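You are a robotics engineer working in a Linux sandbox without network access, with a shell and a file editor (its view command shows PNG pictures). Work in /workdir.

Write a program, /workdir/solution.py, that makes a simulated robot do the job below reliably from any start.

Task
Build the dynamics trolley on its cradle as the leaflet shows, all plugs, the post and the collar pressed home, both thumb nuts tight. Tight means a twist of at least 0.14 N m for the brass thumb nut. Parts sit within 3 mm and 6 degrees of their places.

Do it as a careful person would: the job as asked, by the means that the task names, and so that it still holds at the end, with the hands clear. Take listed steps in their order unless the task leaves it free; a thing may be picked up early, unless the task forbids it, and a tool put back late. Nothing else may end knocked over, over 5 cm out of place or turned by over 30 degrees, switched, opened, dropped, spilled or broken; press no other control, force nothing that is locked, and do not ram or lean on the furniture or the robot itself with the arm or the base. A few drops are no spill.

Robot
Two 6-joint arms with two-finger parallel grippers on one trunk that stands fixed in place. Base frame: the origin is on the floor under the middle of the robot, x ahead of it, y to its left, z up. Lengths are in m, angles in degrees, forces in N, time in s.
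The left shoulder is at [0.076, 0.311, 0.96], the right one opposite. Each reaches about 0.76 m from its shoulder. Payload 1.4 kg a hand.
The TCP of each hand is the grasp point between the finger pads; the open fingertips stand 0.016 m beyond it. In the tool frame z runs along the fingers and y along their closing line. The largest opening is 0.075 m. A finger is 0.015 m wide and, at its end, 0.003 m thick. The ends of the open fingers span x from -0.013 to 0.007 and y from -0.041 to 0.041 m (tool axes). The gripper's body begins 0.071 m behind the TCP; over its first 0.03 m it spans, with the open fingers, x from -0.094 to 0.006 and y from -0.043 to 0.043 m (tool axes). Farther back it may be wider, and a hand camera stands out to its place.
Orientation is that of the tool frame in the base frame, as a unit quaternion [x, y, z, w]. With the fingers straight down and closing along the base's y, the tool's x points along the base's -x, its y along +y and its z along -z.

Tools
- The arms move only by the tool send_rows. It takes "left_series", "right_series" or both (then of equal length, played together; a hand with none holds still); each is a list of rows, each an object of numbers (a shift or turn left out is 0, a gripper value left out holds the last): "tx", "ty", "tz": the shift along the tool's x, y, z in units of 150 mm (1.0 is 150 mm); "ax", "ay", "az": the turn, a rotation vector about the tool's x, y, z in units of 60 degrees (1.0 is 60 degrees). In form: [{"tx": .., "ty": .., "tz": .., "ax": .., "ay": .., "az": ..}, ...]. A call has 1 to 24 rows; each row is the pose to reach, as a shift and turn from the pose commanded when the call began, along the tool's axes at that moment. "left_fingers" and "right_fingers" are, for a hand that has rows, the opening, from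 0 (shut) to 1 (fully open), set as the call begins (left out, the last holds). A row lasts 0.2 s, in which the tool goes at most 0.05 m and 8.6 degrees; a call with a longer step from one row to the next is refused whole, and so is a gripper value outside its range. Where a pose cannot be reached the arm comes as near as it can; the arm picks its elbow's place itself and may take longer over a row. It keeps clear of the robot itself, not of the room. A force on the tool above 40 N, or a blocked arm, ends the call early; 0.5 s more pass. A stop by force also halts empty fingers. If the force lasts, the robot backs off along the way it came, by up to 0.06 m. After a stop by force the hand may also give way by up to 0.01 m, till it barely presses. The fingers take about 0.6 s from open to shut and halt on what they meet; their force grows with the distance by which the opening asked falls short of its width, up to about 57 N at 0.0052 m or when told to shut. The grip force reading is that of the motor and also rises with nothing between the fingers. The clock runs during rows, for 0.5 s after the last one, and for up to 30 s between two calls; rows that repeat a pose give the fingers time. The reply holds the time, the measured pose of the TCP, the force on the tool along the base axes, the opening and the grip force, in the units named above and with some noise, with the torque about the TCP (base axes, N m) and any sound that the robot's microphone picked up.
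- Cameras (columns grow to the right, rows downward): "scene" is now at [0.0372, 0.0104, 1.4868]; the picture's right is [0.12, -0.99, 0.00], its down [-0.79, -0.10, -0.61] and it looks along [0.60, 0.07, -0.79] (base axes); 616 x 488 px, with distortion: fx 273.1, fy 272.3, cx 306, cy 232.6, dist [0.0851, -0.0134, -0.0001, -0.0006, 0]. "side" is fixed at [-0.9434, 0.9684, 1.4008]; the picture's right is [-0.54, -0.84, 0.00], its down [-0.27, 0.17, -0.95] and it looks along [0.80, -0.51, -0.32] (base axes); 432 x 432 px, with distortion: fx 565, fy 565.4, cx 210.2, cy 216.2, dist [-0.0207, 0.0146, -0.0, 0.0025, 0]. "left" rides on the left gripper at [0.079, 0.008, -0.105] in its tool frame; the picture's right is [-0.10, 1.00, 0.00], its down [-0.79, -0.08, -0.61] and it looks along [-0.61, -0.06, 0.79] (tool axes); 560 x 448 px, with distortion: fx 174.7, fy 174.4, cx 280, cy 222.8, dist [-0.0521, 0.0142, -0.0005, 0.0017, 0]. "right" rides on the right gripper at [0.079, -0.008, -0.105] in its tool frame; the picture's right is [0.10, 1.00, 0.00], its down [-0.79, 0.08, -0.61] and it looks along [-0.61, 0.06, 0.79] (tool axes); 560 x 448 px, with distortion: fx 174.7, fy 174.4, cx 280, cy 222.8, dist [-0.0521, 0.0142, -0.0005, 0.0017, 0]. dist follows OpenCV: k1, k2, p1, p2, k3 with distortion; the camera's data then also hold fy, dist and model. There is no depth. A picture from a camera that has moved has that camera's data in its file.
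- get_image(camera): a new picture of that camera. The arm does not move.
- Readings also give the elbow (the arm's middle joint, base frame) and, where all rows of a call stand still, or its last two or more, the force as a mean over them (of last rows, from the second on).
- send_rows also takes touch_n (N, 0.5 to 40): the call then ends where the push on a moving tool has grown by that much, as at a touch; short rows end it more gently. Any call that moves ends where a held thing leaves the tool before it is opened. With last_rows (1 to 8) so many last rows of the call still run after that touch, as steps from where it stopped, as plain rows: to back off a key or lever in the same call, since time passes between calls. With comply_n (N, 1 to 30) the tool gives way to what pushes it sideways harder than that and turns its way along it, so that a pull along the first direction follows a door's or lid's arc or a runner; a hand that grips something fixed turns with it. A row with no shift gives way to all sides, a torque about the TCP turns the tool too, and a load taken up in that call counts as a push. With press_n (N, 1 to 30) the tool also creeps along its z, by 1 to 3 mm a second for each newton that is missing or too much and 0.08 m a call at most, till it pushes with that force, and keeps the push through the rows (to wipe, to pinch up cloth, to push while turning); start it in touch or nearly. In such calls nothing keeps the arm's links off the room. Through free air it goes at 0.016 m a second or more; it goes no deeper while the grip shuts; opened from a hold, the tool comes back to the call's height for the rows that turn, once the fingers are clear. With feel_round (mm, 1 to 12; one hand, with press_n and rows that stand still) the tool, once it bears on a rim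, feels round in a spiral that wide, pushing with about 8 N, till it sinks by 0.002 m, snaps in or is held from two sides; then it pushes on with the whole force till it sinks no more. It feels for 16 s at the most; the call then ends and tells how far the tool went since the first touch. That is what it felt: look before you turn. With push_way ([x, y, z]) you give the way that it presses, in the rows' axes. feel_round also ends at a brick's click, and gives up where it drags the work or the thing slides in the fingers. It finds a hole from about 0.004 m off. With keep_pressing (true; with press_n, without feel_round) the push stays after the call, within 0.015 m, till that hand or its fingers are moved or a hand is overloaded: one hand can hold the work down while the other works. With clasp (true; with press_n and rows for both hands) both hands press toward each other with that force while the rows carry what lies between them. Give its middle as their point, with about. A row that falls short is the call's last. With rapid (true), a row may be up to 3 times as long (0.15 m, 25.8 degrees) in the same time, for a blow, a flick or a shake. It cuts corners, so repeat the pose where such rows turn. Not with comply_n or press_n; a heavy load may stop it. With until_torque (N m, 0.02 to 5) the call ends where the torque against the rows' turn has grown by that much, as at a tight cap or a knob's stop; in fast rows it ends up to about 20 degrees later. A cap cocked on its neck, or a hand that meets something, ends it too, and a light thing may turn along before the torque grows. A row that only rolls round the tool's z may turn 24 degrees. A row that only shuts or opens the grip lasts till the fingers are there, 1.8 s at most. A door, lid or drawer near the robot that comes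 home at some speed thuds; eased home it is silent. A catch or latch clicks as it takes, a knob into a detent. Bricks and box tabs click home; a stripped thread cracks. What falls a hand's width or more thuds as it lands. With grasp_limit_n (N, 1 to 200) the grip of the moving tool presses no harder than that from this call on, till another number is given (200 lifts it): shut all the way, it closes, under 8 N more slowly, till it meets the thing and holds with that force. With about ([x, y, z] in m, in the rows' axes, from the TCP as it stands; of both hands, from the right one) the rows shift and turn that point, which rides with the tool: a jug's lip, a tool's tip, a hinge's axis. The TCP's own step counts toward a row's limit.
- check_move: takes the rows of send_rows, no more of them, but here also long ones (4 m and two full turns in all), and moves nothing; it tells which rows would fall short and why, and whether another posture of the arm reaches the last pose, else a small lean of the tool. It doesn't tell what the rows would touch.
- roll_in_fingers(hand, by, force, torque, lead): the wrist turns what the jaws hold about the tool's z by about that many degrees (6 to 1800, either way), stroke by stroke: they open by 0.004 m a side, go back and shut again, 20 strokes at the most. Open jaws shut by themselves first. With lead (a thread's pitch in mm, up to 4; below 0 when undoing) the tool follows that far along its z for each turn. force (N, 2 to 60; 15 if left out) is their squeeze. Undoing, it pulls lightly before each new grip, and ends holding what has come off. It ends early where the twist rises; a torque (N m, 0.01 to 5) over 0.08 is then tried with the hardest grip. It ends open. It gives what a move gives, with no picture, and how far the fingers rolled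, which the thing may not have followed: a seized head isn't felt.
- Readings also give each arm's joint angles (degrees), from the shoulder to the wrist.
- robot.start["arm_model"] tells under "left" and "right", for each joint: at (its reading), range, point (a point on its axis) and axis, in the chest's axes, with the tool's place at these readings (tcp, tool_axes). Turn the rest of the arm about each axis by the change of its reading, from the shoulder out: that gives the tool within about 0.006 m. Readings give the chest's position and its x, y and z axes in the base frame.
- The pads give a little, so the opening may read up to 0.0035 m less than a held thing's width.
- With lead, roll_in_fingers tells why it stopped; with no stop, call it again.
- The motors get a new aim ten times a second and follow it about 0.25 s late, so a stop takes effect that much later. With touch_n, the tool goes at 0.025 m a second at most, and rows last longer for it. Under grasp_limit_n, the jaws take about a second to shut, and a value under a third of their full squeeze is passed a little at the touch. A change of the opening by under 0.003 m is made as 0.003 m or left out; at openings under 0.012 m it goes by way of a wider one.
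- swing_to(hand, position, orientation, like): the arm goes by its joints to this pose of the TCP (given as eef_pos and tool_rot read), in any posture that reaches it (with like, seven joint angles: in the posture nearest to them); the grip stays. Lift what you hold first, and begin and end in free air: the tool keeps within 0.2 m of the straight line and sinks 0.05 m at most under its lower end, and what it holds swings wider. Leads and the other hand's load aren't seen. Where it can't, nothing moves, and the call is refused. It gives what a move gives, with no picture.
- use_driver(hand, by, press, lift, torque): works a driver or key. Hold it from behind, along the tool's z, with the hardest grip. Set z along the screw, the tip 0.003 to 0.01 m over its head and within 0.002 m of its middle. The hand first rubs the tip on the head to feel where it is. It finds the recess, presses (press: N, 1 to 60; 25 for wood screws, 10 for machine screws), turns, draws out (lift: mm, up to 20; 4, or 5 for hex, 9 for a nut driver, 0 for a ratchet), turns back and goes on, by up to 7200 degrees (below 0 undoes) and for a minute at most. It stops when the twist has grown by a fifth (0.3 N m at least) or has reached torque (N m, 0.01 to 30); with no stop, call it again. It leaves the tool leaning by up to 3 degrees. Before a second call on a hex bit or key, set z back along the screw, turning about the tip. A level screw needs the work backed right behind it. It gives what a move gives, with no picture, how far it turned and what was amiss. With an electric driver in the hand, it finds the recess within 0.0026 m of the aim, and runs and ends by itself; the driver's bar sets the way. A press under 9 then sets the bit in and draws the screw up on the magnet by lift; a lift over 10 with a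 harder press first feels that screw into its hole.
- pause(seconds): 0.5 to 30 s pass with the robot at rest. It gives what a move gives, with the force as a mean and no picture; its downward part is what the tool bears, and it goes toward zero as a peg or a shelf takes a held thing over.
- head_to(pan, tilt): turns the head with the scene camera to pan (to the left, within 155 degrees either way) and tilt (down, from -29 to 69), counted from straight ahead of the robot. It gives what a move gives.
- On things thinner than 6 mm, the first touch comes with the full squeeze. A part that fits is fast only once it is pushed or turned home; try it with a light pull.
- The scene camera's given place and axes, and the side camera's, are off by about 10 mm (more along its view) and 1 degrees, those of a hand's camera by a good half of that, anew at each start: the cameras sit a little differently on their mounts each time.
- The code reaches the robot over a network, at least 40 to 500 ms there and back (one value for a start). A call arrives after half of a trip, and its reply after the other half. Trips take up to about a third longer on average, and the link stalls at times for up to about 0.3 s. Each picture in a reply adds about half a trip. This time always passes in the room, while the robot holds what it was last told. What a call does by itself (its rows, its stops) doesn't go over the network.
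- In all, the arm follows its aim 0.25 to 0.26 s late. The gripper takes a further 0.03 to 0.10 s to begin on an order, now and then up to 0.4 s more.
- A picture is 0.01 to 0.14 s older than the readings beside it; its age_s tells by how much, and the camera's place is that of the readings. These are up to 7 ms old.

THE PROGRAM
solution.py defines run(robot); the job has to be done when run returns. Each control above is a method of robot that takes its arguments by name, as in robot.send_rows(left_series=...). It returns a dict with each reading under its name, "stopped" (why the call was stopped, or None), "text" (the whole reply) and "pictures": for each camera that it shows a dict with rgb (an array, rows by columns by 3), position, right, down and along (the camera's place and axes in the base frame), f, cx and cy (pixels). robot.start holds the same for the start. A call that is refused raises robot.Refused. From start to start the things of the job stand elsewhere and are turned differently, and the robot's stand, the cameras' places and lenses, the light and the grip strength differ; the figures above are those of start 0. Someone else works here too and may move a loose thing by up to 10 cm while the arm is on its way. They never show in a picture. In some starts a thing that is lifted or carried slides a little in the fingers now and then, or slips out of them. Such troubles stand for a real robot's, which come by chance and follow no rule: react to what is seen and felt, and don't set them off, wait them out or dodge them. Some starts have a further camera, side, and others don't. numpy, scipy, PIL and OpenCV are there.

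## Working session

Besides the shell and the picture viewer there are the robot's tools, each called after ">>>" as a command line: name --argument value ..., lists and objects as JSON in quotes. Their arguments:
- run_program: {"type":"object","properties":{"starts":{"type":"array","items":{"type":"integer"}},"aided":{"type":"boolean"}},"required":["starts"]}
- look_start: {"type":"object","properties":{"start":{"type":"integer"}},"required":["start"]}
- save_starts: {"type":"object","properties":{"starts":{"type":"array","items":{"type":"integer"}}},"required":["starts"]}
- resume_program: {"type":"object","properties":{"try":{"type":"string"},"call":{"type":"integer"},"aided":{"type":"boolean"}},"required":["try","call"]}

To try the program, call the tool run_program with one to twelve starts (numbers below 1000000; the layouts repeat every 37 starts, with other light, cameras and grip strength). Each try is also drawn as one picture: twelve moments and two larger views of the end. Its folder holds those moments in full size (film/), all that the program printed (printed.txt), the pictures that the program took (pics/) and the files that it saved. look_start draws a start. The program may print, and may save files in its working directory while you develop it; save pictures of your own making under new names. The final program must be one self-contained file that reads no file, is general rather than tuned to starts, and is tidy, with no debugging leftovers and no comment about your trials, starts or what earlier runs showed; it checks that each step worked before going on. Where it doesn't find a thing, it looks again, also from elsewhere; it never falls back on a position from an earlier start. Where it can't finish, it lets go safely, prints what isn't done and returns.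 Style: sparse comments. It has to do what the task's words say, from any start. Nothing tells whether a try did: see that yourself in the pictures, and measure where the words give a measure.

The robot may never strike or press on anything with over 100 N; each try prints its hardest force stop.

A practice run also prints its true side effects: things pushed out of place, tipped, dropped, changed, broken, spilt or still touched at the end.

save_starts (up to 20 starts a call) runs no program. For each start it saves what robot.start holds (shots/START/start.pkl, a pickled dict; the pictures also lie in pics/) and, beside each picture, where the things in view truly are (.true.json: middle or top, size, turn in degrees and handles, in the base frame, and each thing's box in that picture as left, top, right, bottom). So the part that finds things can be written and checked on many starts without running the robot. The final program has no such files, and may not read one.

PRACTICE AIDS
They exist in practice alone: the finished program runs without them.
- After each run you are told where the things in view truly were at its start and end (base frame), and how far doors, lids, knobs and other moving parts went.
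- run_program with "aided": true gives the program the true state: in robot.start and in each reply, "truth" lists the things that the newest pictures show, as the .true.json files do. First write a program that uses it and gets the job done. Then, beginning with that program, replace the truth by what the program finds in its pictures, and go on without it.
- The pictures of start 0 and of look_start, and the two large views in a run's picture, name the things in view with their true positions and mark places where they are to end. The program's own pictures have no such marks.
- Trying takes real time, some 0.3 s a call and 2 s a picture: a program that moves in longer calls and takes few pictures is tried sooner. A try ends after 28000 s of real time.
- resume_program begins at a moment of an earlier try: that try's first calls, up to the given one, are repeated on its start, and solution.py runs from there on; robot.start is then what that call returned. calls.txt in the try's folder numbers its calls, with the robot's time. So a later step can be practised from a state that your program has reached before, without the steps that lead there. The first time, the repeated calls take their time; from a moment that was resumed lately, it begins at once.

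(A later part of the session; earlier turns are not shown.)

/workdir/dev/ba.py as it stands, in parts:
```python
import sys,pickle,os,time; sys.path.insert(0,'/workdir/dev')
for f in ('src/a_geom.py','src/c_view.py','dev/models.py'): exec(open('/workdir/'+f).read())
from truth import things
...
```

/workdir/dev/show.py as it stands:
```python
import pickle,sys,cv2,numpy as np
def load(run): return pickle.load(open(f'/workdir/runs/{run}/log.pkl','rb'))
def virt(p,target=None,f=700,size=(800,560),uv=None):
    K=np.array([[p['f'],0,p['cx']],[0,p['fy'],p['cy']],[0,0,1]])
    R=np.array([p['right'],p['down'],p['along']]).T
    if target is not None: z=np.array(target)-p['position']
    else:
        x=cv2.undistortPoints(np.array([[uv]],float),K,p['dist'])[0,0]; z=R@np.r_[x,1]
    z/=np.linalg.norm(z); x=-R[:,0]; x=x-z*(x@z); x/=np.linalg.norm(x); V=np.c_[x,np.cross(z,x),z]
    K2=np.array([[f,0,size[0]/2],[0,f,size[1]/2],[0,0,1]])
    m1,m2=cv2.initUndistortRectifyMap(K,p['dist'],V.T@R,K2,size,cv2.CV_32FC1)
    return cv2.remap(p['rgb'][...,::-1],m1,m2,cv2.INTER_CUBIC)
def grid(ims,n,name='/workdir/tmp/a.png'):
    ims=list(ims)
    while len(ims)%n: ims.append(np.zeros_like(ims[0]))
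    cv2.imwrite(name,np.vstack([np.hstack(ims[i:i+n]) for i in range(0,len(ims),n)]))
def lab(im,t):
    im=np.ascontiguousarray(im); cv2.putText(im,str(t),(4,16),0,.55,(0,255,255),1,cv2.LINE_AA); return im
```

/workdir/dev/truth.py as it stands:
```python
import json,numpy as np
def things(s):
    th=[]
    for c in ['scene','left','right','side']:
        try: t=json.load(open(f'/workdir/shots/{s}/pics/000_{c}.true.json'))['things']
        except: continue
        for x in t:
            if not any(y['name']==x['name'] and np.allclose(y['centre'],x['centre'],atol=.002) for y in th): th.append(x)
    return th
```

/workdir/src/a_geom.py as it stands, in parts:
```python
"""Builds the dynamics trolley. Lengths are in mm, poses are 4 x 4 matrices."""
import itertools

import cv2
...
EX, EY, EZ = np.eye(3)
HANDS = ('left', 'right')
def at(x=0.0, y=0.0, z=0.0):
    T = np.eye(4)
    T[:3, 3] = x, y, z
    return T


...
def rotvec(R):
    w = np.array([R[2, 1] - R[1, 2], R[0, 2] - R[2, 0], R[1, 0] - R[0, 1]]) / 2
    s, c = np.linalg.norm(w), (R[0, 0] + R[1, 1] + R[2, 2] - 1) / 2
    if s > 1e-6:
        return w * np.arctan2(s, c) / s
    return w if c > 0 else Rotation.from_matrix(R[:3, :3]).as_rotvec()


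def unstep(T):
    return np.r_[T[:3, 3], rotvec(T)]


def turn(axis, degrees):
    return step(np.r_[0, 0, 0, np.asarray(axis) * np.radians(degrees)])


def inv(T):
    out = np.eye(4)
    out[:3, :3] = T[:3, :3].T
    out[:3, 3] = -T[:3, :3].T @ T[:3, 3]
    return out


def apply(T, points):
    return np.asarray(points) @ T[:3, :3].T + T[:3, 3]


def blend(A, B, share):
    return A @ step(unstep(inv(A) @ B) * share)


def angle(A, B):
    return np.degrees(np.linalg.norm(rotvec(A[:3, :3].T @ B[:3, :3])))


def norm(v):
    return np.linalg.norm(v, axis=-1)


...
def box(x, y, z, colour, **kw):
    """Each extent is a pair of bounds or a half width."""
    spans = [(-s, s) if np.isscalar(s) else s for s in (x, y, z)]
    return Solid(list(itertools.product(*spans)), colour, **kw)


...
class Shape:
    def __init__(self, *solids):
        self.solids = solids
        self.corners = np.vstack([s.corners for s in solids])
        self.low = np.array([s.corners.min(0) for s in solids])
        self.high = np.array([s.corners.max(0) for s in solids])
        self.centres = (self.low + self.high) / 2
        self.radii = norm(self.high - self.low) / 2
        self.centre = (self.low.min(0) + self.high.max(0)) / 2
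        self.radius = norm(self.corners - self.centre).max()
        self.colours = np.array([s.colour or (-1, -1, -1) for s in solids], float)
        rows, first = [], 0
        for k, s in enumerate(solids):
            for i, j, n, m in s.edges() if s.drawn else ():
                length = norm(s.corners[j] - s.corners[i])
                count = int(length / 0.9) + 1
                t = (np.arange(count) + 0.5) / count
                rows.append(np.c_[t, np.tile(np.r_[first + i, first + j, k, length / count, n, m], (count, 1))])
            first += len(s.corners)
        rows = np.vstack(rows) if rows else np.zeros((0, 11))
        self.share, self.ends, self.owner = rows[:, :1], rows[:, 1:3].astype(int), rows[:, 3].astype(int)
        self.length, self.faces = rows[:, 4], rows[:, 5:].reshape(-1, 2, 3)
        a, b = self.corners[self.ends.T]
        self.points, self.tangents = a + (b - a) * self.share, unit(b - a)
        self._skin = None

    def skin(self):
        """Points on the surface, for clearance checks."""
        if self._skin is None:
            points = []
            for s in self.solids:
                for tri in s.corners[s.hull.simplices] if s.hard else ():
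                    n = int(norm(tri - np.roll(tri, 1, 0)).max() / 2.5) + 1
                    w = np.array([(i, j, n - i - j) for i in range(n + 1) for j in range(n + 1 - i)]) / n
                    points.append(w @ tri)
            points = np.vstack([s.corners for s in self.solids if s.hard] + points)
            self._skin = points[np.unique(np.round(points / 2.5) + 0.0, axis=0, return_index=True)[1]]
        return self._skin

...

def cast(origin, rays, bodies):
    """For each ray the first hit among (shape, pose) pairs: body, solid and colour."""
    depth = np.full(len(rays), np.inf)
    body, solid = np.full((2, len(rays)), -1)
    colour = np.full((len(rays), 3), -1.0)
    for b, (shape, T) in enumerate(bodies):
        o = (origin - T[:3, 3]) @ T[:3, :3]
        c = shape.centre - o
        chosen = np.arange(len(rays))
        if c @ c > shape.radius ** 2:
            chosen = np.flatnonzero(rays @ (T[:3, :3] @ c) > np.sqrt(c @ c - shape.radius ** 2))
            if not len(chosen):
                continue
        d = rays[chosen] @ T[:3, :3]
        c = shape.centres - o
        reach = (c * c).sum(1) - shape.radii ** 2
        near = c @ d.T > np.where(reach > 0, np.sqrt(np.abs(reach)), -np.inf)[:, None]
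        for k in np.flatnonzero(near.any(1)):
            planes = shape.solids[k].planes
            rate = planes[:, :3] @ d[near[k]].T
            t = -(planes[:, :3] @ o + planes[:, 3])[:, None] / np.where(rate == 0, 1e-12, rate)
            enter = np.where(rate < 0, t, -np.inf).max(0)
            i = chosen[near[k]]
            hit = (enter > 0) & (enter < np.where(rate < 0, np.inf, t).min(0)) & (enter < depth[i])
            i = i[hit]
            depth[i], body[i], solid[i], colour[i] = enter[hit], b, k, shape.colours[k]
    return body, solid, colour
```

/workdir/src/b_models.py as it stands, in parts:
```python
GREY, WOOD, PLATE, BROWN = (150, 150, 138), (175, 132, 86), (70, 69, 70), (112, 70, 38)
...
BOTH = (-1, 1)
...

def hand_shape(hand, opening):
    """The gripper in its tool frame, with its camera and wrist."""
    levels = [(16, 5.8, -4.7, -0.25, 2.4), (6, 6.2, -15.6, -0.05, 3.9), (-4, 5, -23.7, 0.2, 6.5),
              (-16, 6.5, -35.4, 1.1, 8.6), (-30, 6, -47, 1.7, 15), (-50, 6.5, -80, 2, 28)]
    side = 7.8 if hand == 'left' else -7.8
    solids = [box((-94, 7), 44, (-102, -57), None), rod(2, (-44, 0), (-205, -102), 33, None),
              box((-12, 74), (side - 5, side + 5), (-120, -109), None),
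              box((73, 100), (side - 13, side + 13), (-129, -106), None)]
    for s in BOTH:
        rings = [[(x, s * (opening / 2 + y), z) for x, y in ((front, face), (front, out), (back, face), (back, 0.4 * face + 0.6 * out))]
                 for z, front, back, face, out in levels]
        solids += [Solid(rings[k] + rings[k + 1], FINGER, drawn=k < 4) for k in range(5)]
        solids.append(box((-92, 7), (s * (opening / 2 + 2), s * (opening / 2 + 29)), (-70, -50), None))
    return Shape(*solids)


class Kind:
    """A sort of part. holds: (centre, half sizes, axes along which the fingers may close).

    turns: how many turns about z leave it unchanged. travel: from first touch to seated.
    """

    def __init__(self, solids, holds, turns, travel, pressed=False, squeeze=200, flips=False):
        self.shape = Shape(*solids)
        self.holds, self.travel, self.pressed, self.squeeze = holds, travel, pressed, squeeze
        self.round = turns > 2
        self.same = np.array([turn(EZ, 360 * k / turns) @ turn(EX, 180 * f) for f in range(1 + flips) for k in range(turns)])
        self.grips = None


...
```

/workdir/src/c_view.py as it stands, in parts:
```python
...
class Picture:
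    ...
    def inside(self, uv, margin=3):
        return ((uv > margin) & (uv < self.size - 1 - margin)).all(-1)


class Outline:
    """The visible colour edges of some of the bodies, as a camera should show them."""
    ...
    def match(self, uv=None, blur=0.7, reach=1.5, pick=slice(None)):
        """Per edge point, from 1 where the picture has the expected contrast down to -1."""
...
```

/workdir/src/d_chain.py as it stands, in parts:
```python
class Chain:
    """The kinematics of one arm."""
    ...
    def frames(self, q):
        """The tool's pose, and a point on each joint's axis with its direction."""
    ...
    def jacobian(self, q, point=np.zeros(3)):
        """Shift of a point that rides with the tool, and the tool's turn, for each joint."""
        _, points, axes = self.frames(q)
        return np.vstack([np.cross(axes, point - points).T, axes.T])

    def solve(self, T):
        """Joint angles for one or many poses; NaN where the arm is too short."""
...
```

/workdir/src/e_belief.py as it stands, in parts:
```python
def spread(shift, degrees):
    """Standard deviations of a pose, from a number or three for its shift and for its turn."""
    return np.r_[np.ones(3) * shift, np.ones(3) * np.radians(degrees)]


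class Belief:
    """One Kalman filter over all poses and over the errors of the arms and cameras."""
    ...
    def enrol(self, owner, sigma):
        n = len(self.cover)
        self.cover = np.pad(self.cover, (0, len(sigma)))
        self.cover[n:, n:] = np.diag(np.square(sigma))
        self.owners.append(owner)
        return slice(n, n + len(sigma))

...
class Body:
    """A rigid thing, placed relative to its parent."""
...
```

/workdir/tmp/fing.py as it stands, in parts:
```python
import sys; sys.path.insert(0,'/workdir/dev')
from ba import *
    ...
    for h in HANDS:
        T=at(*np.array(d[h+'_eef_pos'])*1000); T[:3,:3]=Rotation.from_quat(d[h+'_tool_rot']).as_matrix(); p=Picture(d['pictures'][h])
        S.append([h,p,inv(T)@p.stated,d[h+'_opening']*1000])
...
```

View /workdir/tmp/a.png

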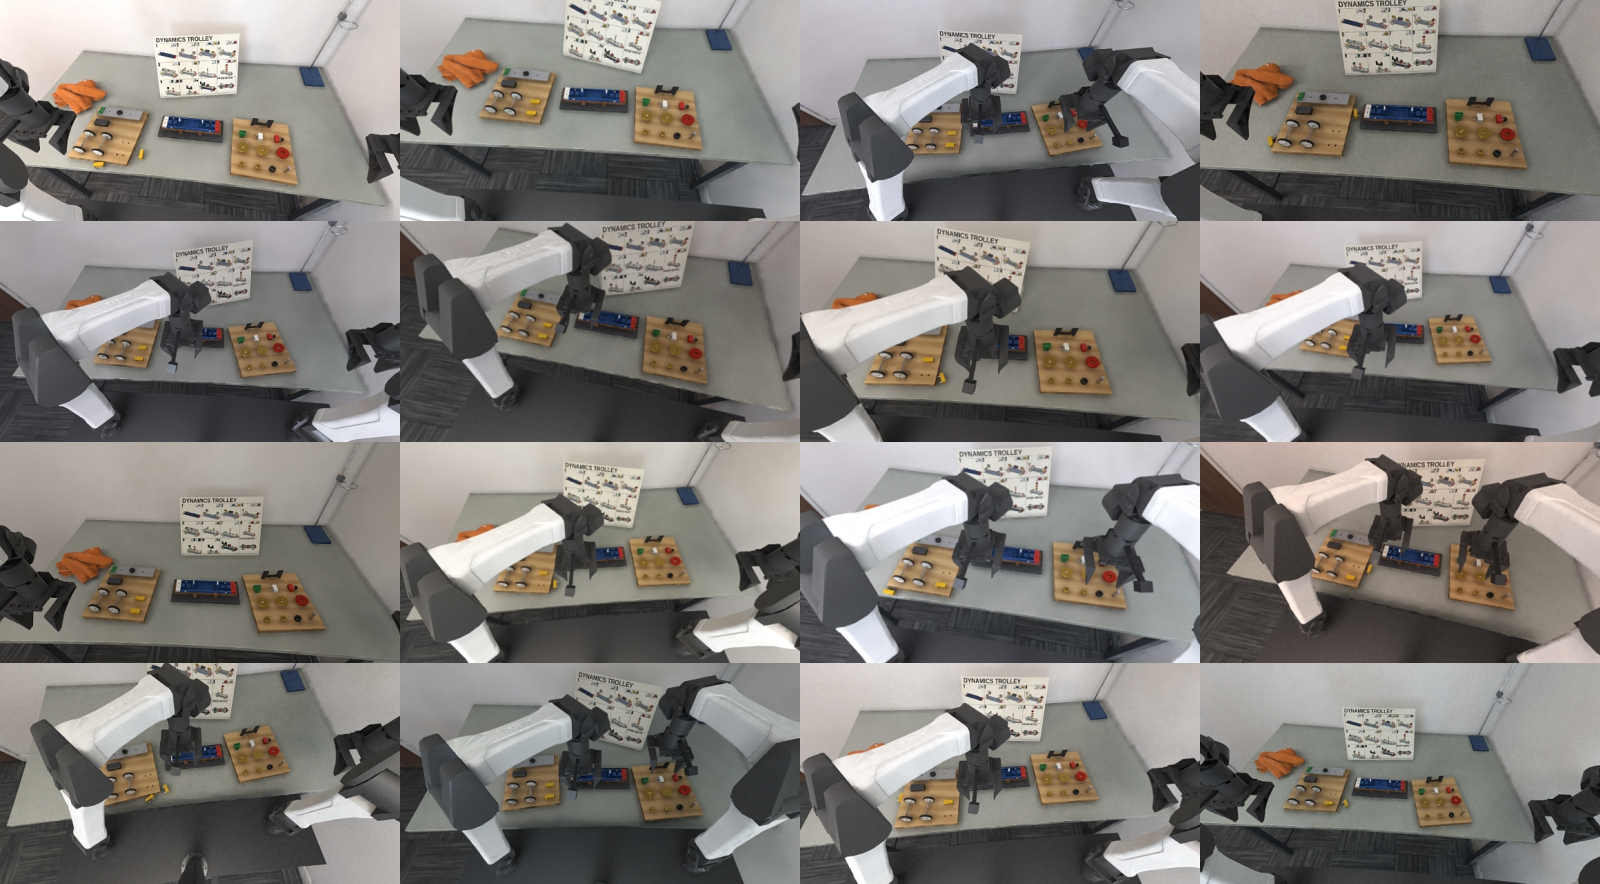

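```bash
cd /workdir; python3 - <<'E'
s=open('src/a_geom.py').read()
a=s.index('    def skin(self):'); b=s.index('def cast(')
s=s[:a]+'''    def skin(self, spacing):
        """Points on the surface, for clearance checks."""
        if spacing not in self._skins:
            hard = [s for s in self.solids if s.hard]
            points = [s.corners for s in hard]
            for tri in np.vstack([s.corners[s.hull.simplices] for s in hard]):
                n = int(norm(tri - np.roll(tri, 1, 0)).max() / spacing) + 1
                points.append(np.array([(i, j, n - i - j) for i in range(n + 1) for j in range(n + 1 - i)]) / n @ tri)
            points = np.vstack(points)
            self._skins[spacing] = points[np.unique(np.round(points / spacing) + 0.0, axis=0, return_index=True)[1]]
        return self._skins[spacing]

    def distance(self, points, limit):
        """Lower bounds of the points' distances to the shape, at most limit; negative inside."""
        out = np.full(points.shape[:-1], float(limit))
        near = ((points > self.low.min(0) - limit) & (points < self.high.max(0) + limit)).all(-1)
        if near.any():
            points, best = points[near], out[near]
            for k in np.flatnonzero((self.low - limit < points.max(0)).all(1) & (self.high + limit > points.min(0)).all(1)):
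                solid = self.solids[k]
                gap = np.maximum(self.low[k] - points, points - self.high[k])
                close = np.flatnonzero(np.maximum(np.maximum(gap[:, 0], gap[:, 1]), gap[:, 2]) < best)
                if solid.hard and len(close):
                    inner = (solid.planes[:, :3] @ points[close].T + solid.planes[:, 3:]).max(0)
                    inner = np.where(inner > 0, np.maximum(inner, norm(np.maximum(gap[close], 0))), inner)
                    best[close] = np.minimum(best[close], inner)
            out[near] = best
        return out


'''+s[b:]
s=s.replace("self._skin = None","self._skins = {}")
s=s.replace('''def inv(T):
    out = np.eye(4)
    out[:3, :3] = T[:3, :3].T
    out[:3, 3] = -T[:3, :3].T @ T[:3, 3]
    return out


def apply(T, points):
    return np.asarray(points) @ T[:3, :3].T + T[:3, 3]
''','''def inv(T):
    out = T.copy()
    out[..., :3, :3] = np.swapaxes(T[..., :3, :3], -1, -2)
    out[..., :3, 3:] = -out[..., :3, :3] @ T[..., :3, 3:]
    return out


def apply(T, points):
    if T.ndim == 2:
        return np.asarray(points) @ T[:3, :3].T + T[:3, 3]
    return points @ np.swapaxes(T[..., :3, :3], -1, -2) + T[..., None, :3, 3]
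''')
s=s.replace("import itertools\n","import functools\nimport itertools\n")
open('src/a_geom.py','w').write(s)
s=open('src/b_models.py').read()
s=s.replace("def hand_shape(","@functools.lru_cache(64)\ndef hand_shape(")
s=s.replace('''class Kind:''','''@functools.lru_cache(None)
def hand_skin(hand, fine):
    """Points on the shut gripper, and the side to which each goes as it opens."""
    shape = hand_shape(hand, 20)
    frame, fingers = Shape(*shape.solids[:4]), Shape(*shape.solids[4:])
    if fine:
        tips, rest = fingers.skin(2.5), fingers.skin(6)
        points = [frame.skin(11), tips[tips[:, 2] > -6], rest[rest[:, 2] <= -6]]
    else:
        corners = np.unique(fingers.corners, axis=0)
        points = [Shape(shape.solids[0], shape.solids[3]).corners, corners[np.isin(corners[:, 2], (16, 6, -16, -50))]]
    side = np.r_[np.zeros(len(points[0])), np.sign(np.vstack(points[1:])[:, 1])][:, None] * EY
    return np.vstack(points) - 10 * side, side


def hand_points(hand, opening, fine=True):
    points, side = hand_skin(hand, fine)
    return points + side * np.asarray(opening)[..., None, None] / 2


class Kind:''')
open('src/b_models.py','w').write(s)
E
cat > src/f_hand.py <<'E'
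class Hand:
    """One arm. Its joints trail their aim by their friction, and truly stand off their readings."""

    STIFFNESS = np.array([66, 66, 66, 9.5, 9.5, 9.5]) * 1000
    DRIFT = np.radians([0.15, 0.15, 0.2, 0.35, 0.3, 0.3])

    def __init__(self, belief, name, start):
        self.belief, self.name, self.side = belief, name, 1 if name == 'left' else -1
        self.chain = Chain(start['arm_model'][name], np.array(start['chest position']))
        self.parent, self.local = None, np.zeros(12)
        self.slot = belief.enrol(self, np.r_[np.radians([0.8, 1, 1, 3.5, 3.5, 3.5]), self.DRIFT])
        s = self.side
        self.mount = at(79.1, 7.8 * s, -105.05)
        self.mount[:3, :3] = Rotation.from_matrix(
            [[-0.0972 * s, -0.7869, -0.6094], [0.9953, -0.0768 * s, -0.0595 * s], [0, -0.6123, 0.7906]]).as_matrix()
        self.camera = Body(belief, name, None, self, self.mount, spread((3.5, 3.5, 7), 0.5))
        self.picture = Picture(start['pictures'][name])
        self.q = np.radians(start[name + '_joint angles'])[self.chain.used]
        self.read(start)
        self.aim, self.synced, self.asked = self.q, False, self.opening
        self.friction, self.bias = np.radians([0.3, 1.25, 0.7, 0.7, 0.6, 0.45]), np.zeros(6)
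        self.held, self._cache = None, (None, None)
        self.home = self.chain.solve(at(290, 450 * s, 980) @ turn(EY, 180))

    @property
    def error(self):
        return self.local[:6] + self.local[6:]

    @property
    def pose(self):
        q = self.q + self.error
        if not np.array_equal(q, self._cache[0]):
            self._cache = q, self.chain.pose(q)
        return self._cache[1]

    @property
    def shape(self):
        return hand_shape(self.name, round(self.opening * 4) / 4)

    def nudge(self, change):
        self.local = self.local + change

    def twists(self):
        out = np.zeros((6, len(self.belief.cover)))
        out[:, self.slot] = np.tile(self.chain.jacobian(self.q + self.error), 2)
        return out

    def joints(self, T):
        return self.chain.solve(T) - self.error

    def pose_at(self, q):
        return self.chain.pose(q + self.error)

    def room(self, T):
        q = self.chain.solve(T)
        return np.minimum(self.chain.room(q - self.error), np.nan_to_num(np.degrees(q[..., 2]) - 22, nan=-99.0))

    def read(self, reply):
        """Takes a reply's readings; the tool's pose and the elbow refine the rounded joint angles."""
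        def value(key):
            return np.array(reply[f'{self.name}_{key}'])

        q = np.radians(value('joint angles'))[self.chain.used]
        T, points, axes = self.chain.frames(q)
        J = self.chain.jacobian(q, T[:3, 3])
        elbow = np.cross(axes, points[2] - points).T * (np.arange(6) < 2)
        gap = np.r_[np.zeros(6), (value('eef_pos') * 1000 - T[:3, 3]) / 0.08, (value('elbow') * 1000 - points[2]) / 0.15,
                    rotvec(Rotation.from_quat(value('tool_rot')).as_matrix() @ T[:3, :3].T) / 9e-4]
        A = np.vstack([np.eye(6) / 6e-4, J[:3] / 0.08, elbow / 0.15, J[3:] / 9e-4])
        self.moved_to(q + np.linalg.lstsq(A, gap, rcond=None)[0])
        self.opening, self.force = float(value('opening')) * 1000, value('ft_force')

    def moved_to(self, q):
        """Part of the arm's error changes with its posture, and is forgotten as it moves."""
        keep = np.exp(-np.degrees(np.abs(q - self.q).max()) / 25)
        own, cover = np.arange(self.slot.start + 6, self.slot.stop), self.belief.cover
        cover[own] *= keep
        cover[:, own] *= keep
        cover[own, own] += (1 - keep ** 2) * self.DRIFT ** 2
        self.q, self.local = q, self.local * np.repeat([1, keep], 6)

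    def lead(self, path):
        """Aims that draw the joints along a path against their friction."""
        aims, last = [], self.q
        pull = np.clip((self.aim - self.bias - self.q) / self.friction, -1, 1)
        for q in path:
            pull = np.clip(pull + (q - last) / np.radians(0.08), -1, 1)
            aims.append(q + self.bias + pull * self.friction)
            last = q
        return aims

    def spheres(self, q):
        """Middles of balls of radius 42 that cover the arm's links."""
        points = self.chain.frames(q + self.error)[1]
        return np.vstack([np.linspace(points[j], points[j + 1], n) for j, n in ((1, 7), (2, 7), (3, 3))])
E
cat > src/g_cell.py <<'E'
TABLE = 740.0


class Trouble(Exception):
    """A step did not work as meant."""


class Cell:
    """The robot and what it knows of the table: looking, clearances and moves."""

    def __init__(self, robot):
        self.robot, self.belief = robot, Belief()
        self.hands = [Hand(self.belief, name, robot.start) for name in HANDS]
        self.table = Body(self.belief, 'table', Shape(box((170, 1200), 1100, (-30, 0), GREY, drawn=False)), None,
                          at(z=TABLE), spread((0, 0, 1.5), 0))
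        walls = [box((-500, 2500), 2500, (-10, 0), (80, 80, 82)), box((1300, 1310), 2500, (0, 2500), (190, 186, 182))]
        walls += [box((-500, 1300), (s * 2000, s * 2010), (0, 2500), (170, 165, 160)) for s in BOTH]
        trunk = box((-400, 150), 420, (600, 885), (70, 68, 70))
        self.room = Body(self.belief, 'room', Shape(trunk, *walls), None, np.eye(4), np.zeros(6))
        self.head = Body(self.belief, 'scene', None, None, np.eye(4), np.zeros(6))
        self.things = []

    def other(self, hand):
        return self.hands[hand is self.hands[0]]

    def bodies(self):
        return self.hands + self.things + [self.table, self.room]

    def take_picture(self, hand):
        name = hand.name if hand else 'scene'
        picture = Picture(self.robot.get_image(camera=name)['pictures'][name])
        if hand:
            hand.moved_to(hand.chain.solve(picture.stated @ inv(hand.mount)))
            hand.picture = picture
        return picture

    def look(self, hand, *wanted):
        """Takes a picture with a hand's camera; returns how well each wanted body shows in it."""
        picture = self.take_picture(hand)
        self.belief.fit(picture, hand.camera, self.bodies(), [hand])
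        return self.belief.see(picture, hand.camera, self.bodies(), wanted)

    def gaps(self, tools, points, limit, ignore=(), only=None):
        """For each tool pose, the least distance of points in its frame to the things around."""
        world = apply(tools, points)
        best = np.full(world.shape[:-2], float(limit))
        low, high = world.reshape(-1, 3).min(0), world.reshape(-1, 3).max(0)
        for body in self.things + [self.table, self.room] if only is None else only:
            if body not in ignore and body.parent not in self.hands:
                T = body.pose
                corners = apply(T, body.shape.corners)
                if (corners.min(0) - limit < high).all() and (corners.max(0) + limit > low).all():
                    best = np.minimum(best, body.shape.distance(apply(inv(T), world), limit).min(-1))
        return best

    def load_points(self, hand):
        points = hand_points(hand.name, hand.opening)
        return np.vstack([points, apply(hand.held.local, hand.held.shape.skin(5))]) if hand.held else points

    def arms_gap(self, hand, q, other_q, limit, links_only=False):
        """The least distance between the two arms, with what they hold."""
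        other = self.other(hand)
        mine, theirs = hand.spheres(q), other.spheres(other_q)
        T, U = hand.pose_at(q), other.pose_at(other_q)
        best = min(limit, norm(mine[:, None] - theirs).min() - 84)
        for arm, tool, balls in ((hand, T, theirs), (other, U, mine)):
            best = min(best, arm.shape.distance(apply(inv(tool), balls), limit + 42).min() - 42)
        if not links_only and norm(T[:3, 3] - U[:3, 3]) < 480:
            points = apply(inv(U) @ T, self.load_points(hand))
            best = min(best, other.shape.distance(points, limit).min())
            if other.held:
                best = min(best, other.held.shape.distance(apply(inv(other.held.local), points), limit).min())
        return best

    def clearance(self, hand, path, limit):
        tools = np.array([hand.pose_at(q) for q in path])
        arms = [self.arms_gap(hand, q, self.other(hand).q, 2 * limit) / 2 for q in path]
        return np.minimum(self.gaps(tools, self.load_points(hand), limit), arms)

    def call(self, control, **arguments):
        reply = control(**arguments)
        for hand in self.hands:
            hand.read(reply)
        return reply

    def send(self, hand, aims, opening=None, **options):
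        """Plays joint aims as rows."""
        scale = np.repeat([150, np.pi / 3], 3)
        if opening is not None:
            hand.asked = float(np.clip(opening, 0, 75))
            options[hand.name + '_fingers'] = hand.asked / 75
        rows, last = [], hand.aim
        for aim in aims:
            d = unstep(inv(hand.chain.pose(last)) @ hand.chain.pose(aim))
            count = int(max(norm(d[:3]) / 42, np.degrees(norm(d[3:])) / 7.8)) + 1
            rows += list(np.linspace(last, aim, count + 1)[1:])
            last = aim
        for first in range(0, len(rows), 24):
            back, part = inv(hand.chain.pose(hand.aim)), rows[first:first + 24]
            series = [dict(zip(('tx', 'ty', 'tz', 'ax', 'ay', 'az'), (unstep(back @ hand.chain.pose(q)) / scale).tolist()))
                      for q in part]
            reply = self.call(self.robot.send_rows, **{hand.name + '_series': series}, **options)
            hand.aim = part[-1]
            if reply['stopped']:
                hand.aim, hand.synced = hand.q + hand.bias, False
                raise Trouble(f'the {hand.name} arm stopped: {reply["stopped"]}')
        return reply

    def follow(self, hand, path, rest=1, free=True, **options):
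        """Draws the joints along a path; in free air their friction is learnt from where they end."""
        before = hand.q
        aims = hand.lead(path)
        self.send(hand, aims + aims[-1:] * rest, **options)
        pull = (hand.aim - hand.bias - path[-1]) / hand.friction
        moved = (np.abs(pull) > 0.99) & (np.abs(hand.q - before) > np.radians(0.1))
        miss = np.clip(path[-1] - hand.q, -0.008, 0.008) * moved * free
        hand.friction = np.maximum(hand.friction + 0.15 * miss * pull, np.radians(0.15))
        hand.bias = hand.bias + 0.2 * miss

    def line(self, hand, T, pace=12.0, start=None):
        """Joint angles along a straight move of the tool."""
        start = hand.pose if start is None else start
        count = int(max(norm(T[:3, 3] - start[:3, 3]), 3 * angle(start, T)) / pace) + 1
        tools = np.array([blend(start, T, (k + 1) / count) for k in range(count)])
        if hand.room(tools).min() < -3:
            raise Trouble(f'the {hand.name} arm cannot reach')
        return list(hand.joints(tools))

    def slide(self, hand, T, pace=12.0, **options):
        self.follow(hand, self.line(hand, T, pace), **options)

    def route(self, hand, goal):
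        """A free path of the joints to the goal, or None."""
        def raised(q, height):
            for lift in (height, height / 2, 0):
                T = at(z=lift) @ hand.pose_at(q)
                if lift == 0 or hand.room(T) > 0:
                    return hand.joints(T)

        def backed(q):
            T = hand.pose_at(q) @ at(z=-70)
            return hand.joints(T) if hand.room(T) > 0 else q

        ends = self.clearance(hand, [hand.q, goal], 16)
        tops = [[raised(hand.q, h), raised(goal, h)] for h in (60, 140)] + [[backed(hand.q), backed(goal)]]
        ways = [[]] + tops + [[a, hand.home, b] for a, b in tops]
        ways += [[tops[k % 3][0], (hand.q + goal + hand.home) / 3 + self.belief.random.normal(0, 0.3, 6), tops[k // 3 % 3][1]]
                 for k in range(27)]
        for way in ways:
            path = [hand.q]
            for q in way + [goal]:
                A, B = hand.pose_at(path[-1]), hand.pose_at(q)
                size = max(norm(A[:3, 3] - B[:3, 3]) / 28, angle(A, B) / 6, np.degrees(np.abs(q - path[-1]).max()) / 6)
                path += list(np.linspace(path[-1], q, int(size) + 2)[1:])
            path = np.array(path)
            run = np.r_[0, np.cumsum(np.degrees(np.abs(np.diff(path, axis=0)).max(1)))]
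            need = np.minimum(15, np.minimum(ends[0] - 1 + run, ends[1] - 1 + run[-1] - run))
            if hand.chain.room(path[1:]).min() > -4 and (self.clearance(hand, path, 16) >= need).all():
                return list(path[1:])
        return None

    def travel(self, hand, goal, opening=None):
        """Goes to a pose or to joint angles through free air, with the other arm out of the way if need be."""
        goal = hand.joints(goal) if goal.ndim == 2 else goal
        if hand.chain.room(goal) < -4:
            raise Trouble(f'the {hand.name} arm cannot reach')
        other = self.other(hand)
        path = self.route(hand, goal) if self.arms_gap(hand, goal, other.q, 10) > 5 else None
        if path is None and np.abs(other.q - other.home).max() > 0.1:
            away = self.route(other, other.home)
            if away:
                self.follow(other, away)
            path = self.route(hand, goal)
        if path is None:
            raise Trouble(f'the {hand.name} arm has no free way')
        self.follow(hand, path, opening=opening)
        if not hand.synced and self.clearance(hand, [hand.q], 25)[0] >= 20:
            self.swing(hand, goal)

    def swing(self, hand, q):
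        """An absolute move, after which the commanded pose is known again."""
        T = hand.chain.pose(q)
        self.call(self.robot.swing_to, hand=hand.name, position=(T[:3, 3] / 1000).tolist(),
                  orientation=Rotation.from_matrix(T[:3, :3]).as_quat().tolist())
        hand.aim, hand.synced, hand.bias = q, True, np.zeros(6)

    def settle(self, hand, T, point, slack, tries=8):
        """Creeps to the pose till a point that rides with the tool is within slack (shift and turn, world axes)."""
        local, best = apply(inv(T), point), np.inf
        for _ in range(tries + 1):
            now = hand.pose
            miss = np.r_[point - apply(now, local), rotvec(T[:3, :3] @ now[:3, :3].T)] / slack
            best = max(norm(miss[:2]), np.abs(miss[2:]).max())
            if best < 1 or _ == tries:
                break
            J = hand.chain.jacobian(hand.q + hand.error, apply(now, local)) / slack[:, None]
            # Each joint that moves may stick or jump, so as few as possible do.
            options = []
            for use in itertools.product((False, True), repeat=6):
                A = J * use
                change = np.linalg.solve(A.T @ A + np.eye(6) * 300, A.T @ miss)
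                if (np.abs(change[list(use)]) > np.radians(0.07)).all():
                    options.append((((miss - A @ change) ** 2).sum() + ((A * np.radians(0.11)) ** 2).sum(), change))
            change = min(options[1:] or options, key=lambda option: option[0])[1]
            self.nudge_joints(hand, change)
        return best

    def nudge_joints(self, hand, change):
        way, before = np.sign(change), hand.q
        stuck = np.maximum((hand.aim - hand.bias - hand.q) * way, hand.friction)
        aim = hand.q + hand.bias + change + way * np.minimum(stuck, 2 * hand.friction)
        resting = hand.q + hand.bias + 0.5 * np.clip(hand.aim - hand.bias - hand.q, -hand.friction, hand.friction)
        self.send(hand, [np.where(way != 0, aim, resting)] * 2)
        miss = np.clip((hand.aim - hand.bias - hand.q) * way - hand.friction, -0.006, 0.006)
        hand.friction = np.maximum(hand.friction + 0.15 * miss * (np.abs(hand.q - before) * np.abs(way) > 0.001), np.radians(0.15))
E
cat > dev/lib.py <<'E'
import sys,os,pickle,time,glob
sys.path.insert(0,'/workdir/dev')
for _f in sorted(glob.glob('/workdir/src/*.py')): exec(compile(open(_f).read(),_f,'exec'))
np.set_printoptions(precision=2,suppress=True,linewidth=170)
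from show import grid,lab
from truth import things
def overlay(pic,cam,bodies,wanted,scale=3,box=None,flip=True):
    im=cv2.resize(np.clip(pic.rgb[...,::-1],0,255).astype(np.uint8),None,fx=scale,fy=scale,interpolation=cv2.INTER_CUBIC)
    o=Outline(pic,cam,[(b.shape,b.pose) for b in bodies],[bodies.index(b) for b in wanted],3)
    if len(o.uv):
        for (u,v),m in zip((o.uv+.5)*scale-.5,o.match()): cv2.circle(im,(int(u*16),int(v*16)),13,(0,255,0) if m>.3 else (255,0,255),-1,cv2.LINE_AA,4)
    if box: im=im[box[1]*scale:box[3]*scale,box[0]*scale:box[2]*scale]
    return cv2.rotate(im,cv2.ROTATE_180) if flip else im
E
cat > solution.py <<'E'
exec(open('/workdir/dev/lib.py').read())
def run(robot):
    c=Cell(robot); out=dict(start=robot.start,pics=[])
    t=time.time()
    for h in c.hands: c.swing(h,h.home)
    r=c.call(robot.head_to,pan=0,tilt=52); print(r['time_s'])
    out['scene']=robot.get_image(camera='scene'); out['read']=r
    th=out['scene']['truth']; th=th['things'] if isinstance(th,dict) else th
    g=lambda n:np.array([x for x in th if x['name']==n][0]['centre'])*1000
    d,k=g('trolley deck'),g('timing card')
    for h,p in ((c.hands[0],d+[-60,0,0]),(c.hands[1],k+[-60,0,0]),(c.hands[0],(d+k)/2+[-30,50,0])):
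        T=at(p[0],p[1],920)@turn(EY,180-15)
        while h.room(T)<5: T=at(-10,h.side*5)@T
        c.travel(h,T); r=c.call(robot.pause,seconds=.5); q=h.q
        im=robot.get_image(camera=h.name); out['pics'].append((h.name,r,im))
        print(h.name,r['time_s'],np.degrees(h.joints(T)-q),(inv(h.chain.pose(q))@Picture(im['pictures'][h.name]).stated)[:3].round(4).tolist())
        for i in range(2):
            T=at(*c.belief.random.normal(0,3,3))@T
            t0=c.call(robot.pause,seconds=.5)['time_s']; b=c.settle(h,T,T[:3,3],spread((.4,.4,.8),.8)); print('settle',round(b,2),round(c.call(robot.pause,seconds=.5)['time_s']-t0,1),np.degrees(h.friction),np.degrees(h.bias))
    pickle.dump(out,open('survey.pkl','wb'))
E
```

```text
(no output)
```

>>> run_program --starts '[1,2]' --aided true

```text
start 1: the program ran to its end; ended at 70 s after 67 calls; force stops 0; side effects: none; picture: runs/011_start1/film.png
truly, at the start (base frame, m): wheel set middle [0.32, 0.366, 0.785], turned -87.0 degrees; wheel set middle [0.323, 0.288, 0.785], turned -87.0 degrees; ballast block middle [0.43, 0.355, 0.772], turned -87.0 degrees; trolley deck middle [0.498, 0.298, 0.779], turned -87.0 degrees; brass mass middle [0.381, -0.284, 0.776], turned -176.0 degrees; brass mass middle [0.387, -0.364, 0.776], turned -176.0 degrees; red mass middle [0.393, -0.444, 0.777], turned -176.0 degrees; timing card middle [0.521, -0.354, 0.789], turned -86.0 degrees; axle keeper middle [0.243, 0.181, 0.749], turned 71.0 degrees; brass thumb nut middle [0.305, -0.285, 0.769], turned -176.0 degrees; axle keeper middle [0.357, 0.209, 0.764], turned -87.0 degrees; brass thumb nut middle [0.31, -0.35, 0.769], turned -176.0 degrees; mass post middle [0.318, -0.455, 0.778],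 turned -176.0 degrees; grip collar middle [0.315, -0.405, 0.769], turned -176.0 degrees; card clip middle [0.45, -0.274, 0.773], turned -86.0 degrees; red buffer middle [0.462, -0.433, 0.766], turned -86.0 degrees
truly, at the end (base frame, m): wheel set middle [0.32, 0.366, 0.785], turned -87.0 degrees; wheel set middle [0.323, 0.288, 0.785], turned -87.0 degrees; ballast block middle [0.43, 0.355, 0.772], turned -87.0 degrees; trolley deck middle [0.498, 0.298, 0.779], turned -87.0 degrees; brass mass middle [0.381, -0.284, 0.776], turned -176.0 degrees; brass mass middle [0.387, -0.364, 0.776], turned -176.0 degrees; red mass middle [0.393, -0.444, 0.777], turned -176.0 degrees; timing card middle [0.521, -0.354, 0.789], turned -86.0 degrees; axle keeper middle [0.243, 0.181, 0.749], turned 71.0 degrees; brass thumb nut middle [0.305, -0.285, 0.769], turned -176.0 degrees; axle keeper middle [0.357, 0.209, 0.764], turned -87.0 degrees; brass thumb nut middle [0.31, -0.35, 0.769], turned -176.0 degrees; mass post middle [0.318, -0.455, 0.778], turned -176.0 degrees; grip collar middle [0.315, -0.405, 0.769], turned -176.0 degrees; card clip middle [0.45, -0.274, 0.773], turned -86.0 degrees; red buffer middle [0.462, -0.433, 0.766], turned -86.0 degrees
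3.9
left 7.5 [-0.28 -0.27 -0.23  0.03  0.3  -0.03] [[-0.0976, -0.786, -0.6105, 79.0599], [0.9952, -0.0782, -0.0584, 8.2783], [-0.0019, -0.6133, 0.7898, -105.1945]]
settle 0.78 4.0 [0.26 1.22 0.74 0.69 0.58 0.51] [-0.06 -0.05 -0.05 -0.01  0.05  0.04]
settle 2.57 9.0 [0.26 1.18 0.74 0.61 0.58 0.59] [-0.06 -0.05 -0.05 -0.01  0.05  0.04]
right 26.2 [-0.19 -0.4  -0.25  0.17  0.1   0.1 ] [[0.0972, -0.786, -0.6105, 78.5768], [0.9953, 0.0762, 0.0602, -7.2237], [-0.0008, -0.6135, 0.7897, -103.6388]]
settle 2.43 9.1 [0.25 1.22 0.79 0.65 0.61 0.49] [-0.03 -0.08 -0.06  0.03  0.02  0.06]
settle 0.9 8.1 [0.25 1.23 0.79 0.65 0.61 0.57] [-0.03 -0.08 -0.06  0.03  0.02  0.06]
left 49.7 [-0.47  0.45 -0.66 -0.12 -0.15 -0.18] [[-0.0976, -0.7857, -0.6109, 79.0472], [0.9952, -0.0781, -0.0585, 8.3352], [-0.0018, -0.6137, 0.7895, -104.8098]]
settle 5.17 8.8 [0.19 1.29 0.61 0.56 0.59 0.62] [-0.15  0.03 -0.15 -0.04  0.06  0.03]
settle 1.87 9.0 [0.19 1.28 0.37 0.61 0.6  0.7 ] [-0.15  0.03 -0.15 -0.04  0.06  0.03]

start 2: the program ran to its end; ended at 83 s after 68 calls; force stops 0; side effects: none; picture: runs/011_start2/film.png
truly, at the start (base frame, m): wheel set middle [0.524, 0.461, 0.785], turned -93.0 degrees; wheel set middle [0.519, 0.384, 0.785], turned -93.0 degrees; ballast block middle [0.632, 0.439, 0.772], turned -93.0 degrees; trolley deck middle [0.694, 0.375, 0.779], turned -93.0 degrees; brass mass middle [0.499, -0.173, 0.776], turned 176.0 degrees; brass mass middle [0.493, -0.253, 0.776], turned 176.0 degrees; red mass middle [0.488, -0.333, 0.777], turned 176.0 degrees; timing card middle [0.628, -0.262, 0.789], turned -94.0 degrees; axle keeper middle [0.484, 0.305, 0.764], turned -93.0 degrees; brass thumb nut middle [0.424, -0.163, 0.769], turned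 176.0 degrees; axle keeper middle [0.544, 0.301, 0.764], turned -93.0 degrees; brass thumb nut middle [0.42, -0.228, 0.769], turned 176.0 degrees; mass post middle [0.413, -0.333, 0.778], turned 176.0 degrees; grip collar middle [0.416, -0.283, 0.769], turned 176.0 degrees; card clip middle [0.569, -0.173, 0.773], turned -94.0 degrees; red buffer middle [0.559, -0.332, 0.766], turned -94.0 degrees
truly, at the end (base frame, m): wheel set middle [0.524, 0.461, 0.785], turned -93.0 degrees; wheel set middle [0.519, 0.384, 0.785], turned -93.0 degrees; ballast block middle [0.632, 0.439, 0.772], turned -93.0 degrees; trolley deck middle [0.694, 0.375, 0.779], turned -93.0 degrees; brass mass middle [0.499, -0.173, 0.776], turned 176.0 degrees; brass mass middle [0.493, -0.253, 0.776], turned 176.0 degrees; red mass middle [0.488, -0.333, 0.777], turned 176.0 degrees; timing card middle [0.628, -0.262, 0.789], turned -94.0 degrees; axle keeper middle [0.484, 0.305, 0.764], turned -93.0 degrees; brass thumb nut middle [0.424, -0.163, 0.769], turned 176.0 degrees; axle keeper middle [0.544, 0.301, 0.764], turned -93.0 degrees; brass thumb nut middle [0.42, -0.228, 0.769], turned 176.0 degrees; mass post middle [0.413, -0.333, 0.778], turned 176.0 degrees; grip collar middle [0.416, -0.283, 0.769], turned 176.0 degrees; card clip middle [0.569, -0.173, 0.773], turned -94.0 degrees; red buffer middle [0.559, -0.332, 0.766], turned -94.0 degrees
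3.3
left 8.1 [-0.13  0.25 -0.7   1.13  0.1   0.01] [[-0.0986, -0.7863, -0.6099, 79.0696], [0.9951, -0.0788, -0.0592, 7.4465], [-0.0015, -0.6128, 0.7902, -105.1053]]
settle 0.64 4.6 [0.28 1.28 0.77 0.58 0.61 0.48] [-0.02  0.06 -0.09  0.09  0.02  0.02]
settle 8.57 10.9 [0.28 1.36 0.73 0.66 0.61 0.49] [-0.02  0.06 -0.09  0.09  0.02  0.02]
right 31.2 [-0.35 -0.47  1.14 -0.87 -0.07  0.26] [[0.095, -0.7863, -0.6105, 77.9149], [0.9955, 0.0746, 0.0589, -7.7324], [-0.0007, -0.6134, 0.7898, -105.1309]]
settle 9.16 10.3 [0.25 1.18 0.84 0.79 0.6  0.56] [-0.07 -0.09  0.09 -0.09  0.01  0.07]
settle 9.73 10.5 [0.25 1.18 0.68 0.73 0.58 0.62] [-0.07 -0.09  0.09 -0.09  0.01  0.07]
left 59.1 [-0.41 -0.9   0.77 -0.47 -0.14  0.13] [[-0.0979, -0.7865, -0.6098, 79.3062], [0.9952, -0.0783, -0.0588, 7.5204], [-0.0015, -0.6126, 0.7904, -105.3021]]
settle 1.73 10.4 [0.22 1.47 0.7  0.69 0.56 0.5 ] [-0.11 -0.04  0.    0.    0.01  0.06]
settle 14.57 10.9 [0.22 1.52 0.7  0.69 0.56 0.52] [-0.11 -0.04  0.    0.    0.01  0.06]
```

```bash
cd /workdir; python3 - <<'E'
s=open('src/f_hand.py').read()
a=s.index("        s = self.side\n"); b=s.index("        self.q = np.radians(start")
s=s[:a]+s[b:]
s=s.replace('''        self.aim, self.synced''','''        self.picture = Picture(start['pictures'][name])
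        self.mount = inv(self.chain.pose(self.q)) @ self.picture.stated
        self.camera = Body(belief, name, None, self, self.mount, spread((3.5, 3.5, 7), 0.5))
        self.aim, self.synced''').replace("450 * s,","450 * self.side,")
open('src/f_hand.py','w').write(s)
E
cat > solution.py <<'E'
exec(open('/workdir/dev/lib.py').read())
def run(robot):
    c=Cell(robot); rec=[]; rng=np.random.default_rng(1)
    for h in c.hands: c.swing(h,h.home)
    Q=[h.chain.solve(at(500,150*h.side,900)@turn(EY,180-25)) for h in c.hands]
    for h,q in zip(c.hands,Q): c.swing(h,q)
    scale = np.repeat([150, np.pi / 3], 3)
    def both(A,tag):
        kw={}
        for h,a in zip(c.hands,A):
            back=inv(h.chain.pose(h.aim)); kw[h.name+'_series']=[dict(zip(('tx','ty','tz','ax','ay','az'),(unstep(back@h.chain.pose(q))/scale).tolist())) for q in a]
        b=[h.q for h in c.hands]; a0=[h.aim for h in c.hands]; r=c.call(robot.send_rows,**kw)
        for h,a,q0,aa in zip(c.hands,A,b,a0): h.aim=a[-1]; rec.append((tag,h.name,aa,np.array(a),q0,h.q))
    W=np.radians([0.3, 1.25, 0.7, 0.7, 0.6, 0.5])
    for i in range(150):
        A=[]; mode=i%3
        for h,q in zip(c.hands,Q):
            s=np.where(rng.random(6)<.5+(q-h.q)*30,1,-1); amp=W*rng.uniform(.7,1.3,6)+np.radians(rng.uniform(0,.5,6))
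            a=h.q+s*amp
            A.append([a]*3 if mode==0 else [h.aim+(a-h.aim)*k/4 for k in (1,2,3,4,4)] if mode==1 else [a,h.q,h.q])
        both(A,mode)
        if i%10==0: both([[h.aim]*3 for h in c.hands],'hold')
    pickle.dump(rec,open('rec.pkl','wb'))
E
```

```text
(no output)
```

>>> run_program --starts '[2]' --aided true

```text
start 2: the program ran to its end; ended at 248 s after 169 calls; force stops 0; side effects: none; picture: runs/012_start2/film.png
truly, at the start (base frame, m): wheel set middle [0.524, 0.461, 0.785], turned -93.0 degrees; wheel set middle [0.519, 0.384, 0.785], turned -93.0 degrees; ballast block middle [0.632, 0.439, 0.772], turned -93.0 degrees; trolley deck middle [0.694, 0.375, 0.779], turned -93.0 degrees; brass mass middle [0.499, -0.173, 0.776], turned 176.0 degrees; brass mass middle [0.493, -0.253, 0.776], turned 176.0 degrees; red mass middle [0.488, -0.333, 0.777], turned 176.0 degrees; timing card middle [0.628, -0.262, 0.789], turned -94.0 degrees; axle keeper middle [0.484, 0.305, 0.764], turned -93.0 degrees; brass thumb nut middle [0.424, -0.163, 0.769], turned 176.0 degrees; axle keeper middle [0.544, 0.301, 0.764], turned -93.0 degrees; brass thumb nut middle [0.42, -0.228, 0.769], turned 176.0 degrees; mass post middle [0.413, -0.333, 0.778], turned 176.0 degrees; grip collar middle [0.416, -0.283, 0.769], turned 176.0 degrees; card clip middle [0.569, -0.173, 0.773], turned -94.0 degrees; red buffer middle [0.559, -0.332, 0.766], turned -94.0 degrees
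truly, at the end (base frame, m): wheel set middle [0.524, 0.461, 0.785], turned -93.0 degrees; wheel set middle [0.519, 0.384, 0.785], turned -93.0 degrees; ballast block middle [0.632, 0.439, 0.772], turned -93.0 degrees; trolley deck middle [0.694, 0.375, 0.779], turned -93.0 degrees; brass mass middle [0.499, -0.173, 0.776], turned 176.0 degrees; brass mass middle [0.493, -0.253, 0.776], turned 176.0 degrees; red mass middle [0.488, -0.333, 0.777], turned 176.0 degrees; timing card middle [0.628, -0.262, 0.789], turned -94.0 degrees; axle keeper middle [0.484, 0.305, 0.764], turned -93.0 degrees; brass thumb nut middle [0.424, -0.163, 0.769], turned 176.0 degrees; axle keeper middle [0.544, 0.301, 0.764], turned -93.0 degrees; brass thumb nut middle [0.42, -0.228, 0.769], turned 176.0 degrees; mass post middle [0.413, -0.333, 0.778], turned 176.0 degrees; grip collar middle [0.416, -0.283, 0.769], turned 176.0 degrees; card clip middle [0.569, -0.173, 0.773], turned -94.0 degrees; red buffer middle [0.559, -0.332, 0.766], turned -94.0 degrees
```

```bash
cd /workdir; cat > dev/plot.py <<'E'
import cv2,numpy as np
def scatter(series,xr,yr,title='',size=(400,300),lines=False):
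    im=np.full((size[1],size[0],3),255,np.uint8); C=[(200,0,0),(0,150,0),(0,0,220),(150,0,150),(0,150,200),(90,90,90)]
    f=lambda x,y:(int((x-xr[0])/(xr[1]-xr[0])*size[0]),int(size[1]-(y-yr[0])/(yr[1]-yr[0])*size[1]))
    cv2.line(im,f(xr[0],0),f(xr[1],0),(180,)*3); cv2.line(im,f(0,yr[0]),f(0,yr[1]),(180,)*3)
    for (X,Y),c in zip(series,C):
        P=[f(x,y) for x,y in zip(X,Y)]
        for p in P: cv2.circle(im,p,2,c,-1)
        if lines: cv2.polylines(im,[np.array(P)],False,c)
    cv2.putText(im,f'{title} x{xr} y{yr}',(4,14),0,.42,(0,0,0),1,cv2.LINE_AA); cv2.rectangle(im,(0,0),(size[0]-1,size[1]-1),(0,0,0)); return im
E
python3 - <<'E'
import sys; sys.path.insert(0,'/workdir/dev')
from plot import *; from show import grid
import pickle
rec=pickle.load(open('/workdir/runs/012_start2/rec.pkl','rb')); ims=[]
W=[0.3, 1.25, 0.7, 0.7, 0.6, 0.5]
for h in ('left','right'):
  for j in range(6):
    S=[]
    for m in (0,1,2):
        R=[r for r in rec if r[0]==m and r[1]==h]
        S.append(([np.degrees(r[3][0 if m==2 else -1][j]-r[4][j]) for r in R],[np.degrees(r[5][j]-r[4][j]) for r in R]))
    x=round(W[j]*1.3+.6,1); ims.append(scatter(S,(-x,x),(-1,1),f'{h} {j}',(270,300)))
grid(ims,6)
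np.set_printoptions(precision=2,suppress=True)
print(np.degrees([r[5]-r[4] for r in rec if r[0]=='hold']).std(0))
E
```

```text
[0.02 0.02 0.05 0.06 0.03 0.03]
```

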